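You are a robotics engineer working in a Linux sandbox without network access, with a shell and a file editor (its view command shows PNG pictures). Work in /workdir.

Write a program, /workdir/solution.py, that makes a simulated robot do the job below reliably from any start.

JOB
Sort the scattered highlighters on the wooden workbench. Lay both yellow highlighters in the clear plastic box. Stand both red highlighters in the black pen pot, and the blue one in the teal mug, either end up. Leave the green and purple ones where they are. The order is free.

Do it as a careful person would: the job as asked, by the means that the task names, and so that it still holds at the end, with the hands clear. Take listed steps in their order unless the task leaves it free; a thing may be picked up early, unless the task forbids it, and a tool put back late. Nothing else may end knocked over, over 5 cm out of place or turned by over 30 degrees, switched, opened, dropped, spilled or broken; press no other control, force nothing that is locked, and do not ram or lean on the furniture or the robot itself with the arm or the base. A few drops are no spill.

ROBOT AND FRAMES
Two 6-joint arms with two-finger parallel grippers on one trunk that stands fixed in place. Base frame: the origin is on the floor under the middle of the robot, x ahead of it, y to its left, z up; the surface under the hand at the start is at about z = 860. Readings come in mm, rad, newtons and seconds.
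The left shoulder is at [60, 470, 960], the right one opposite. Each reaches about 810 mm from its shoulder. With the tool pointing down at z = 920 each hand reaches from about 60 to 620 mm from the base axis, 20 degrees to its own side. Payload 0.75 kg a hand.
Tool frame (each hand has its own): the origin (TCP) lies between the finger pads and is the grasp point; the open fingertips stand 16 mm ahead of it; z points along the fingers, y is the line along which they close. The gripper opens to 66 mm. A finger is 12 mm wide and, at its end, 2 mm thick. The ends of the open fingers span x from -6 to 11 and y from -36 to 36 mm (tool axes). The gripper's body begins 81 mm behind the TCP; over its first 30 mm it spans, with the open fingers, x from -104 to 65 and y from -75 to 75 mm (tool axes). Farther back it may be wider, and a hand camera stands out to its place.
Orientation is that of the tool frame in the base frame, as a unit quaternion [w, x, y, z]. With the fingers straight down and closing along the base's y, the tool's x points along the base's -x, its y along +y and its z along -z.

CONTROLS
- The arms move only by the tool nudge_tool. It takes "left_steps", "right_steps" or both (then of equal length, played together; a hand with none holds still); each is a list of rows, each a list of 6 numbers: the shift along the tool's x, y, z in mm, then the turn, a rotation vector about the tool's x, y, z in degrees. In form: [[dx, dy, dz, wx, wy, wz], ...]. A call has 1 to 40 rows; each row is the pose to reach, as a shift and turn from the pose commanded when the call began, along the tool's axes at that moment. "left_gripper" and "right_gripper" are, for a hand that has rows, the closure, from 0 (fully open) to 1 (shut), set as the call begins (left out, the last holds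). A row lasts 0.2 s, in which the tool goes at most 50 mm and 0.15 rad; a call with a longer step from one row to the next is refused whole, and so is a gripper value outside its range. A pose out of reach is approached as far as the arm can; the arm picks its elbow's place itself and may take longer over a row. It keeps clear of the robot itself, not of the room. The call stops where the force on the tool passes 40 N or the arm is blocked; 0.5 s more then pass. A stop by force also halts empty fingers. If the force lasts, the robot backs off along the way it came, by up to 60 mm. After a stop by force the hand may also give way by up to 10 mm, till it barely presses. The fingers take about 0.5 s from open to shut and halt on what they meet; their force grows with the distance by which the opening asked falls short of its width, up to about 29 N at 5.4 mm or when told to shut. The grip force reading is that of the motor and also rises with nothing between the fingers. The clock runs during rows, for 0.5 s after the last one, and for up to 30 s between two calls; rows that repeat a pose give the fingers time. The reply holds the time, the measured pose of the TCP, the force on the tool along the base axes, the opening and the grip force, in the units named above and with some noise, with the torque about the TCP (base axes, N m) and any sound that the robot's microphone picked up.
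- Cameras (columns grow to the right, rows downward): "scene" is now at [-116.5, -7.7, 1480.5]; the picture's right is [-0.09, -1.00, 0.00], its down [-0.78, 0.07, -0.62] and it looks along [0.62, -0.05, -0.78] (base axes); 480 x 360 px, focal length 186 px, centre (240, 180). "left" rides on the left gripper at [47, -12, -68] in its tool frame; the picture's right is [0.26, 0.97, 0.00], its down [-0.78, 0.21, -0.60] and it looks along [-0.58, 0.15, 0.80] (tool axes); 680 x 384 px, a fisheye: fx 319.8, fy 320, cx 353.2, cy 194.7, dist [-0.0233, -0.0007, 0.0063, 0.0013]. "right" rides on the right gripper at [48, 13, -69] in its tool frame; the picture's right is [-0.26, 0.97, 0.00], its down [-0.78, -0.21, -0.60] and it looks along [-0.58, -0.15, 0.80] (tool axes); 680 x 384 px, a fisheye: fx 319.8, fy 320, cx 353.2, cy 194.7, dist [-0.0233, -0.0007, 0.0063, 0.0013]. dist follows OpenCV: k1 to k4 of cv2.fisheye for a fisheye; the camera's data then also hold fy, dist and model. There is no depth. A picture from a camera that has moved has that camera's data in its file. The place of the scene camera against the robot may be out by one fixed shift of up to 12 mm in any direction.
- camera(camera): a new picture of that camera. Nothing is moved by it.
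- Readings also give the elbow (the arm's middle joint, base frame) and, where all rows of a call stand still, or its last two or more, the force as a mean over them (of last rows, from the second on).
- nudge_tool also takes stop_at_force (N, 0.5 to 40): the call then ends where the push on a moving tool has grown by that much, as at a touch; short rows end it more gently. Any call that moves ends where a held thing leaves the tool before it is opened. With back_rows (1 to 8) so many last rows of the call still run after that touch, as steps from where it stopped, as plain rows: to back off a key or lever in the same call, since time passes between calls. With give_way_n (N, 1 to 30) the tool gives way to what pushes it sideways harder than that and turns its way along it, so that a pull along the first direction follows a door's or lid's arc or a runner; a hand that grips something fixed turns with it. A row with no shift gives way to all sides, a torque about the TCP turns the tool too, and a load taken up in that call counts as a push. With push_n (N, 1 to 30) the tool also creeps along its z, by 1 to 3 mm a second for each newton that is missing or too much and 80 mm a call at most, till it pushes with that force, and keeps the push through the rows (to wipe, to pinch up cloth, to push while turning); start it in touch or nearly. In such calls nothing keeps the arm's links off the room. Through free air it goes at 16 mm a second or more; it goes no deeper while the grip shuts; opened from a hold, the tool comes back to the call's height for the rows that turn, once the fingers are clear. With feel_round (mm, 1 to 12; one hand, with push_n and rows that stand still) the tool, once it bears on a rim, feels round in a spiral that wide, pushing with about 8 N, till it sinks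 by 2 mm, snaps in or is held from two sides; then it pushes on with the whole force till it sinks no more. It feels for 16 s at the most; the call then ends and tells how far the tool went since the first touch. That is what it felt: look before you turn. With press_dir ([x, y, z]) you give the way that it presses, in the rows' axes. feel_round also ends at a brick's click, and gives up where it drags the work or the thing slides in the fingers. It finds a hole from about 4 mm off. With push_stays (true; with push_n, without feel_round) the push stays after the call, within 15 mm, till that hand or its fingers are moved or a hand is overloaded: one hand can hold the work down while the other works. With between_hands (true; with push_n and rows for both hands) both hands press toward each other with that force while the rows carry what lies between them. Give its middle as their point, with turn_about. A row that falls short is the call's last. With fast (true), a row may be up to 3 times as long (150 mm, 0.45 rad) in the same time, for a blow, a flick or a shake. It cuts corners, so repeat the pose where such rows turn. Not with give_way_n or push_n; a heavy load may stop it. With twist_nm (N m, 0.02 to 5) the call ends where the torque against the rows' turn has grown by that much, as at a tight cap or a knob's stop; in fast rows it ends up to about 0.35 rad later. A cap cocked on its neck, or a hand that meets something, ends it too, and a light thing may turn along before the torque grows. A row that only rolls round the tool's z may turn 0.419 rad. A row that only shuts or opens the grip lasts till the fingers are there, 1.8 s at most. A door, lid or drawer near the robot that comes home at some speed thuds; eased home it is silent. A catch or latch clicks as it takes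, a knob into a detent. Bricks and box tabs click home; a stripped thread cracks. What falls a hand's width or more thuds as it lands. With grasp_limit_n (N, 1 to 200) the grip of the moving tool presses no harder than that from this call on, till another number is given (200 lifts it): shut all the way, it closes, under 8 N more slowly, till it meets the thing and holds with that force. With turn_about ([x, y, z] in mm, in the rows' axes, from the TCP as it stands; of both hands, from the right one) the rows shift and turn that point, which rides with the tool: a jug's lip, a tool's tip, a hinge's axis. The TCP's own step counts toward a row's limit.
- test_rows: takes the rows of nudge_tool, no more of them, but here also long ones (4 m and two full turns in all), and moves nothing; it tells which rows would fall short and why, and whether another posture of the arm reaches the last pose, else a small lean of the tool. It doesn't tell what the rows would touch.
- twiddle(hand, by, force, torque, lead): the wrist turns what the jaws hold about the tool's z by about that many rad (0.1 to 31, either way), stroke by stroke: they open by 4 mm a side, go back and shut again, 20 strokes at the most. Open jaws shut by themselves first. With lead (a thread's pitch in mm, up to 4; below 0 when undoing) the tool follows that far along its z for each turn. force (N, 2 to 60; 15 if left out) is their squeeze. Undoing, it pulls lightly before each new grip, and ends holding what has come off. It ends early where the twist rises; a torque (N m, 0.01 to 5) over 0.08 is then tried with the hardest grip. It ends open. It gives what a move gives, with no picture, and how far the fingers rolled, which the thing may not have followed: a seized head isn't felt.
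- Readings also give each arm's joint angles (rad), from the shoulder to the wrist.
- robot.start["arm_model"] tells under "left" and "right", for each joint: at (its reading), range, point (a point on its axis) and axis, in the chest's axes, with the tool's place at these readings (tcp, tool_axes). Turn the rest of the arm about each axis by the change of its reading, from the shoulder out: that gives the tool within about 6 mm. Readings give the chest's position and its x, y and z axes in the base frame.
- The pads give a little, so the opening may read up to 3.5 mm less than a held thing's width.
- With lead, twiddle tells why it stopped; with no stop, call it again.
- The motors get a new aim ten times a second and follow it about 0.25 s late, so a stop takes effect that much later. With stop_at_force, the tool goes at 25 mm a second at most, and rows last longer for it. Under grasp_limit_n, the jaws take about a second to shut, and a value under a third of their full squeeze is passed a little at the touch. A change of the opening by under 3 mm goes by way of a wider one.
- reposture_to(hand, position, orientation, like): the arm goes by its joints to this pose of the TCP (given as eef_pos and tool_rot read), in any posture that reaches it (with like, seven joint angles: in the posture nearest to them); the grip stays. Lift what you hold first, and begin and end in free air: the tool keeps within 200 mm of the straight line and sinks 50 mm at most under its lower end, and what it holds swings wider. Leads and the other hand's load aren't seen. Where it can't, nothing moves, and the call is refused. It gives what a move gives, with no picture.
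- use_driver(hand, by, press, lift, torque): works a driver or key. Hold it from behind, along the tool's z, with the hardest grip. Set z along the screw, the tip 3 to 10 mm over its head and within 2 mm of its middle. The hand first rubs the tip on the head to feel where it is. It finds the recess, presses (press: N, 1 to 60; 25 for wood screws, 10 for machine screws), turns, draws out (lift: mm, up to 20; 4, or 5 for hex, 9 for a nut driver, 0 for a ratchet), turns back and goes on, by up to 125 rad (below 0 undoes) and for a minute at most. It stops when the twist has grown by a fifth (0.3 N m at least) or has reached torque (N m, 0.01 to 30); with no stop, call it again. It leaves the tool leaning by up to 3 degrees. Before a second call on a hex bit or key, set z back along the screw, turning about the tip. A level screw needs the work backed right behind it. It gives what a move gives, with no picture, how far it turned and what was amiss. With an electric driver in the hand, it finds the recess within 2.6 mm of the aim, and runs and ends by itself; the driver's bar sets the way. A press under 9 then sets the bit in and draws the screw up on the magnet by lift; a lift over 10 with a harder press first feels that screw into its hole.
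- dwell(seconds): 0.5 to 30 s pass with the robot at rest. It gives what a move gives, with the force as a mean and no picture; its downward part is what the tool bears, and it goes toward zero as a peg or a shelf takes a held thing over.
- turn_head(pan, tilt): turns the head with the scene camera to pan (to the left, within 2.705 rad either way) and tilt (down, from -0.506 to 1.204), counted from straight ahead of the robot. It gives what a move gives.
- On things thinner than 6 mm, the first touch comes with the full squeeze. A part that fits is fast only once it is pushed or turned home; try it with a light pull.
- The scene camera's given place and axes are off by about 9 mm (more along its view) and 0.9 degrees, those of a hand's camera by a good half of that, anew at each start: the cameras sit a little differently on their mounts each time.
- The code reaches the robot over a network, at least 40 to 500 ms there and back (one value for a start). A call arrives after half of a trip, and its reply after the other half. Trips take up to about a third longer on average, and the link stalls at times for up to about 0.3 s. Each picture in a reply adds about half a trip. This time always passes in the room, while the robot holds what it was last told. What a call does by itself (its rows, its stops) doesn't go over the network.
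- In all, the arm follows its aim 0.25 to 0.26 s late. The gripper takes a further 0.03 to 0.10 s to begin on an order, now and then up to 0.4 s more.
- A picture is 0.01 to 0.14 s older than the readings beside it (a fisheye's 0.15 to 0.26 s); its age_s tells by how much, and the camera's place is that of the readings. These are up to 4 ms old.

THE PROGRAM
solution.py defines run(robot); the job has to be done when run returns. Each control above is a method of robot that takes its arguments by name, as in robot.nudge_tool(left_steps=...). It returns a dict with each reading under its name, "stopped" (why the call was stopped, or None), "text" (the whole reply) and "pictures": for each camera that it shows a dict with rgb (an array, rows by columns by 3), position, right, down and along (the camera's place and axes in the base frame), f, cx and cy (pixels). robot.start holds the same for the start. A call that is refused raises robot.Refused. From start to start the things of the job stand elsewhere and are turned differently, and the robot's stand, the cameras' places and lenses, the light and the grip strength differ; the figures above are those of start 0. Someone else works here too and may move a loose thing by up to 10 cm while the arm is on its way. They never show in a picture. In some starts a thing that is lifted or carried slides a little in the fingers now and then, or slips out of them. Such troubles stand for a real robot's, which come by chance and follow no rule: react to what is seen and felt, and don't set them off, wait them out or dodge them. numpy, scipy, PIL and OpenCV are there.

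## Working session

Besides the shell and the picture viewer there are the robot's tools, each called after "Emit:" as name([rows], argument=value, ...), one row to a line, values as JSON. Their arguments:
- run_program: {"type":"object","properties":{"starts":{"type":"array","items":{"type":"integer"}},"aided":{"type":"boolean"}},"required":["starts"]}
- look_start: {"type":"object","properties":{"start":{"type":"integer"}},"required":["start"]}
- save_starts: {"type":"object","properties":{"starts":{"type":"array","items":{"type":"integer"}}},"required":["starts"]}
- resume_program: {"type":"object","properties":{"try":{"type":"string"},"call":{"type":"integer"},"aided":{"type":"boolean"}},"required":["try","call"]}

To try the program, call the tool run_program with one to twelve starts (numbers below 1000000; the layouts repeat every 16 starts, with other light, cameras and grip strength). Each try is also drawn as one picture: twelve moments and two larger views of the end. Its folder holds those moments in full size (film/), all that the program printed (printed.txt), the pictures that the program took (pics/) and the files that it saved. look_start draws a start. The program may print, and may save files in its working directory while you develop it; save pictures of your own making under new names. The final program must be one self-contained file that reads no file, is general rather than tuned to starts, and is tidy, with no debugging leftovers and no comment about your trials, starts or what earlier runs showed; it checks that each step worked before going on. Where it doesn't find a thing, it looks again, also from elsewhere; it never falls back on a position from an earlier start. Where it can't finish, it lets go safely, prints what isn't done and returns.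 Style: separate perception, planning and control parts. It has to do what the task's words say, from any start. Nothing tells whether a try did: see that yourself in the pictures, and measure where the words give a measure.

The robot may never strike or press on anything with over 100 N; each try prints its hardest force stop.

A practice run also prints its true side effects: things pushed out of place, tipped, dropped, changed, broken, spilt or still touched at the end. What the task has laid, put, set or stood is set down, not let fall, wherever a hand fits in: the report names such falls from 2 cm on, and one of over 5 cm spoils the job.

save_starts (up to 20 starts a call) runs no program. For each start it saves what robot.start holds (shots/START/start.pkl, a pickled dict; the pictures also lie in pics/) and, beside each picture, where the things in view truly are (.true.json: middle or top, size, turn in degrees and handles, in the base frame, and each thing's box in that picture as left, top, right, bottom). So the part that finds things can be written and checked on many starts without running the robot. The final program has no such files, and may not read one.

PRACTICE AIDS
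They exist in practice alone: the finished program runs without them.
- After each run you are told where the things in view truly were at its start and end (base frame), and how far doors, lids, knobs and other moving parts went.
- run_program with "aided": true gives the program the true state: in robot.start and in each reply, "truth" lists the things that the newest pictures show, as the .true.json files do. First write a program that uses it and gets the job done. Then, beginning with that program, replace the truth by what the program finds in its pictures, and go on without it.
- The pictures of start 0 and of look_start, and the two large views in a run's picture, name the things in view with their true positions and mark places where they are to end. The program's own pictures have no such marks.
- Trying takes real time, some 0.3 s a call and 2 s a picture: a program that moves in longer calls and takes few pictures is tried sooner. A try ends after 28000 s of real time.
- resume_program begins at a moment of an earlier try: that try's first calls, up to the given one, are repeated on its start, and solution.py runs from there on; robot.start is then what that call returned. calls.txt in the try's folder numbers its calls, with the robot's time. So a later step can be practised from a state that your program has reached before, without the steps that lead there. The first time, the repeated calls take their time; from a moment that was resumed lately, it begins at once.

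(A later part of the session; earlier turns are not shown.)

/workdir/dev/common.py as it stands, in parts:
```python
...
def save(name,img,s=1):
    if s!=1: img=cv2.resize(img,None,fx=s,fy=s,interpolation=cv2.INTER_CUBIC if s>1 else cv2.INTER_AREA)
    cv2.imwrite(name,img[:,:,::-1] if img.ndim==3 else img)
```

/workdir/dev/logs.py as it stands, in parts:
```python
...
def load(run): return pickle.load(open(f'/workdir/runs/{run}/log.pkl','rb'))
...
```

```bash
cd /workdir/dev && grep -v "^    \(plastic\|pen pot\|mug\|patch\|in \|locate\)" ../runs/008_start8/notes.txt | awk '/  pic /{p=$2; next} {print p, $0}' | grep -A14 "plan yellow" | cut -c1-190; python - <<'EOF'
import pickle,numpy as np
start,log=pickle.load(open('/workdir/runs/008_start8/log.pkl','rb'))
last=None
for i,(n,k,r) in enumerate(log):
    if n=='camera' and i>44:
        T=[(t['name'][-3:],[round(x) for x in t['centre']],round(t['yaw'])) for t in r['truth'] if 'highl' in t['name'] and t['centre'][0]<700 and -60<t['centre'][1]<150 and t['centre'][0]>480]
        T.sort()
        if T!=last and (i<80 or 130<i<165): print(i,k['camera'][0],T)
        last=T
EOF
```

```text
45 plan yellow [372.17, 90.08, 1.64] left 4.12 [[0.16, -0.19, 0.21, 14.75, -0.04]]
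48   pen 0.89 [0.23, 0.1, 0.0] 0.4
51   pen 0.93 [-0.41, 1.57, 0.0] 1.67
51     touch 1 [1.11, 0.02, 0.37] -1.4
51     touch 4 [1.51, 0.22, 0.15] 8.9
51     eased [1.94, -0.43, 2.8] -2.1
51   grip [2.14, -0.52, 3.89] 12.0 [-14.51, 2.51, 17.09] [-0.98, 0.01, 0.2] [[-14.42, 0.0, 13.45]]
51 place Lay 2.64 [[-0.48, -1.36, -5.0, -0.32, 0.42, 10.41, -0.18, 0.1]]
60   held 12.0 0.64 [2.64, 0.0, -1.86] [0.0, 0.0, 0.01] 3.64
60   sight True
63   held 12.0 0.63 [0.31, 0.0, -1.27] [0.01, 0.0, 0.04] 4.37
63   down [-0.81, 1.47, -1.07]
74 contents plastic box [('purple', [559.0, 37.0, 874.0], [0.08, 1.0, 0.0]), ('yellow', [585.0, 39.0, 874.0], [0.14, 0.99, 0.0])]
75 plan red [421.7, 270.32, 1.63] left 2.15 [[0.97, -0.24, 0.26, 48.11, -0.01]]
78   pen 1.0 [0.07, -1.52, 0.0] 2.23
--
134 plan yellow [299.72, 79.89, 1.68] left 5.28 [[-0.81, -0.27, 0.3, 13.12, -0.0]]
137   pen 0.96 [1.81, -1.94, 0.0] 3.52
140   pen 0.93 [-0.26, -0.2, 0.0] 0.33
140     touch 1 [1.02, 1.63, -0.69] 13.3
140     touch 4 [1.14, 1.54, -0.71] 19.5
140     eased [1.25, 1.92, -0.49] -2.2
140   grip [2.27, 1.55, 0.39] 12.5 [-13.71, -2.69, 15.34] [0.96, 0.01, -0.29] [[-12.55, 0.0, 14.64]]
140 place Lay 4.73 [[-0.3, -1.52, 0.5, -0.28, 0.37, 17.51, -0.28, 0.15]]
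150   held 12.5 0.61 [1.76, 0.0, -2.46] [-0.0, 0.0, -0.01] 3.5
150   sight True
153   held 12.4 0.69 [-1.8, 0.0, -3.78] [0.02, 0.0, 0.05] 7.78
153   down [0.07, 0.46, -0.52]
164 contents plastic box [('purple', [559.0, 52.0, 874.0], [0.09, 1.0, 0.0]), ('yellow', [574.0, 41.0, 874.0], [0.1, 0.99, 0.0]), ('yellow', [593.0, 38.0, 874.0], [0.12, 0.99, 0.0])]
165 plan red [342.37, 280.05, -1.63] left 0.88 [[0.57, 0.8, 0.32, 44.97, 0.0]]
168   pen 0.71 [-0.05, 0.05, 0.0] 0.26
45 s []
47 s [('cap', [562, -10, 874], 175), ('ter', [564, 46, 871], 175)]
59 s [('cap', [562, -10, 874], 175), ('cap', [565, -6, 949], 156), ('ter', [564, 46, 871], 175), ('ter', [585, 46, 949], 156)]
60 l [('cap', [562, -10, 874], 175), ('cap', [565, -6, 948], 156), ('ter', [564, 46, 871], 175), ('ter', [585, 46, 949], 156)]
62 s [('cap', [562, -10, 874], 175), ('cap', [569, -8, 931], 160), ('ter', [564, 46, 871], 175), ('ter', [587, 45, 931], 160)]
63 l [('cap', [562, -10, 874], 175), ('cap', [569, -8, 931], 160), ('ter', [564, 46, 871], 175), ('ter', [587, 44, 931], 160)]
65 l [('cap', [561, -10, 874], 175), ('cap', [575, -6, 881], 168), ('ter', [564, 46, 871], 174), ('ter', [587, 48, 881], 168)]
66 s [('cap', [561, -10, 874], 175), ('cap', [575, -7, 881], 168), ('ter', [564, 46, 871], 174), ('ter', [587, 48, 881], 168)]
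72 l [('cap', [561, -10, 874], 174), ('cap', [583, -8, 875], 172), ('ter', [563, 46, 871], 174), ('ter', [591, 48, 871], 172)]
74 s [('ter', [591, 48, 871], 172)]
77 s [('cap', [561, -10, 874], 174), ('cap', [583, -8, 875], 172), ('ter', [563, 46, 871], 174), ('ter', [591, 48, 871], 172)]
133 s [('ter', [591, 48, 871], 172)]
136 s [('cap', [561, -10, 874], 174), ('cap', [583, -8, 875], 172), ('ter', [563, 46, 871], 174), ('ter', [591, 48, 871], 172)]
149 s [('cap', [561, -10, 874], 174), ('cap', [583, -8, 875], 172), ('cap', [599, 84, 950], -25), ('ter', [563, 46, 871], 174), ('ter', [578, 33, 949], -25), ('ter', [591, 48, 871], 172)]
150 l [('cap', [561, -10, 874], 174), ('cap', [583, -8, 875], 172), ('cap', [599, 84, 950], -25), ('ter', [563, 46, 871], 174), ('ter', [578, 32, 949], -25), ('ter', [591, 48, 871], 172)]
152 s [('cap', [561, -10, 874], 174), ('cap', [583, -8, 875], 172), ('cap', [596, 84, 935], -17), ('ter', [563, 46, 871], 174), ('ter', [580, 31, 935], -18), ('ter', [591, 48, 871], 172)]
153 l [('cap', [561, -10, 874], 174), ('cap', [583, -8, 875], 172), ('cap', [596, 84, 934], -17), ('ter', [563, 46, 871], 174), ('ter', [580, 31, 934], -18), ('ter', [591, 48, 871], 172)]
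155 l [('cap', [561, -10, 874], 174), ('cap', [583, -8, 875], 172), ('cap', [585, 88, 890], -9), ('ter', [563, 46, 871], 174), ('ter', [580, 33, 889], -9), ('ter', [591, 48, 871], 172)]
156 s [('cap', [561, -10, 874], 174), ('cap', [583, -8, 875], 172), ('cap', [586, 88, 890], -9), ('ter', [563, 46, 871], 174), ('ter', [580, 33, 889], -9), ('ter', [591, 48, 871], 172)]
162 l [('cap', [558, -9, 874], 174), ('cap', [581, 91, 873], -3), ('cap', [592, -8, 874], 172), ('ter', [562, 46, 871], 174), ('ter', [577, 32, 871], -7), ('ter', [597, 47, 871], 172)]
164 s [('ter', [577, 32, 871], -7), ('ter', [597, 47, 871], 172)]
```

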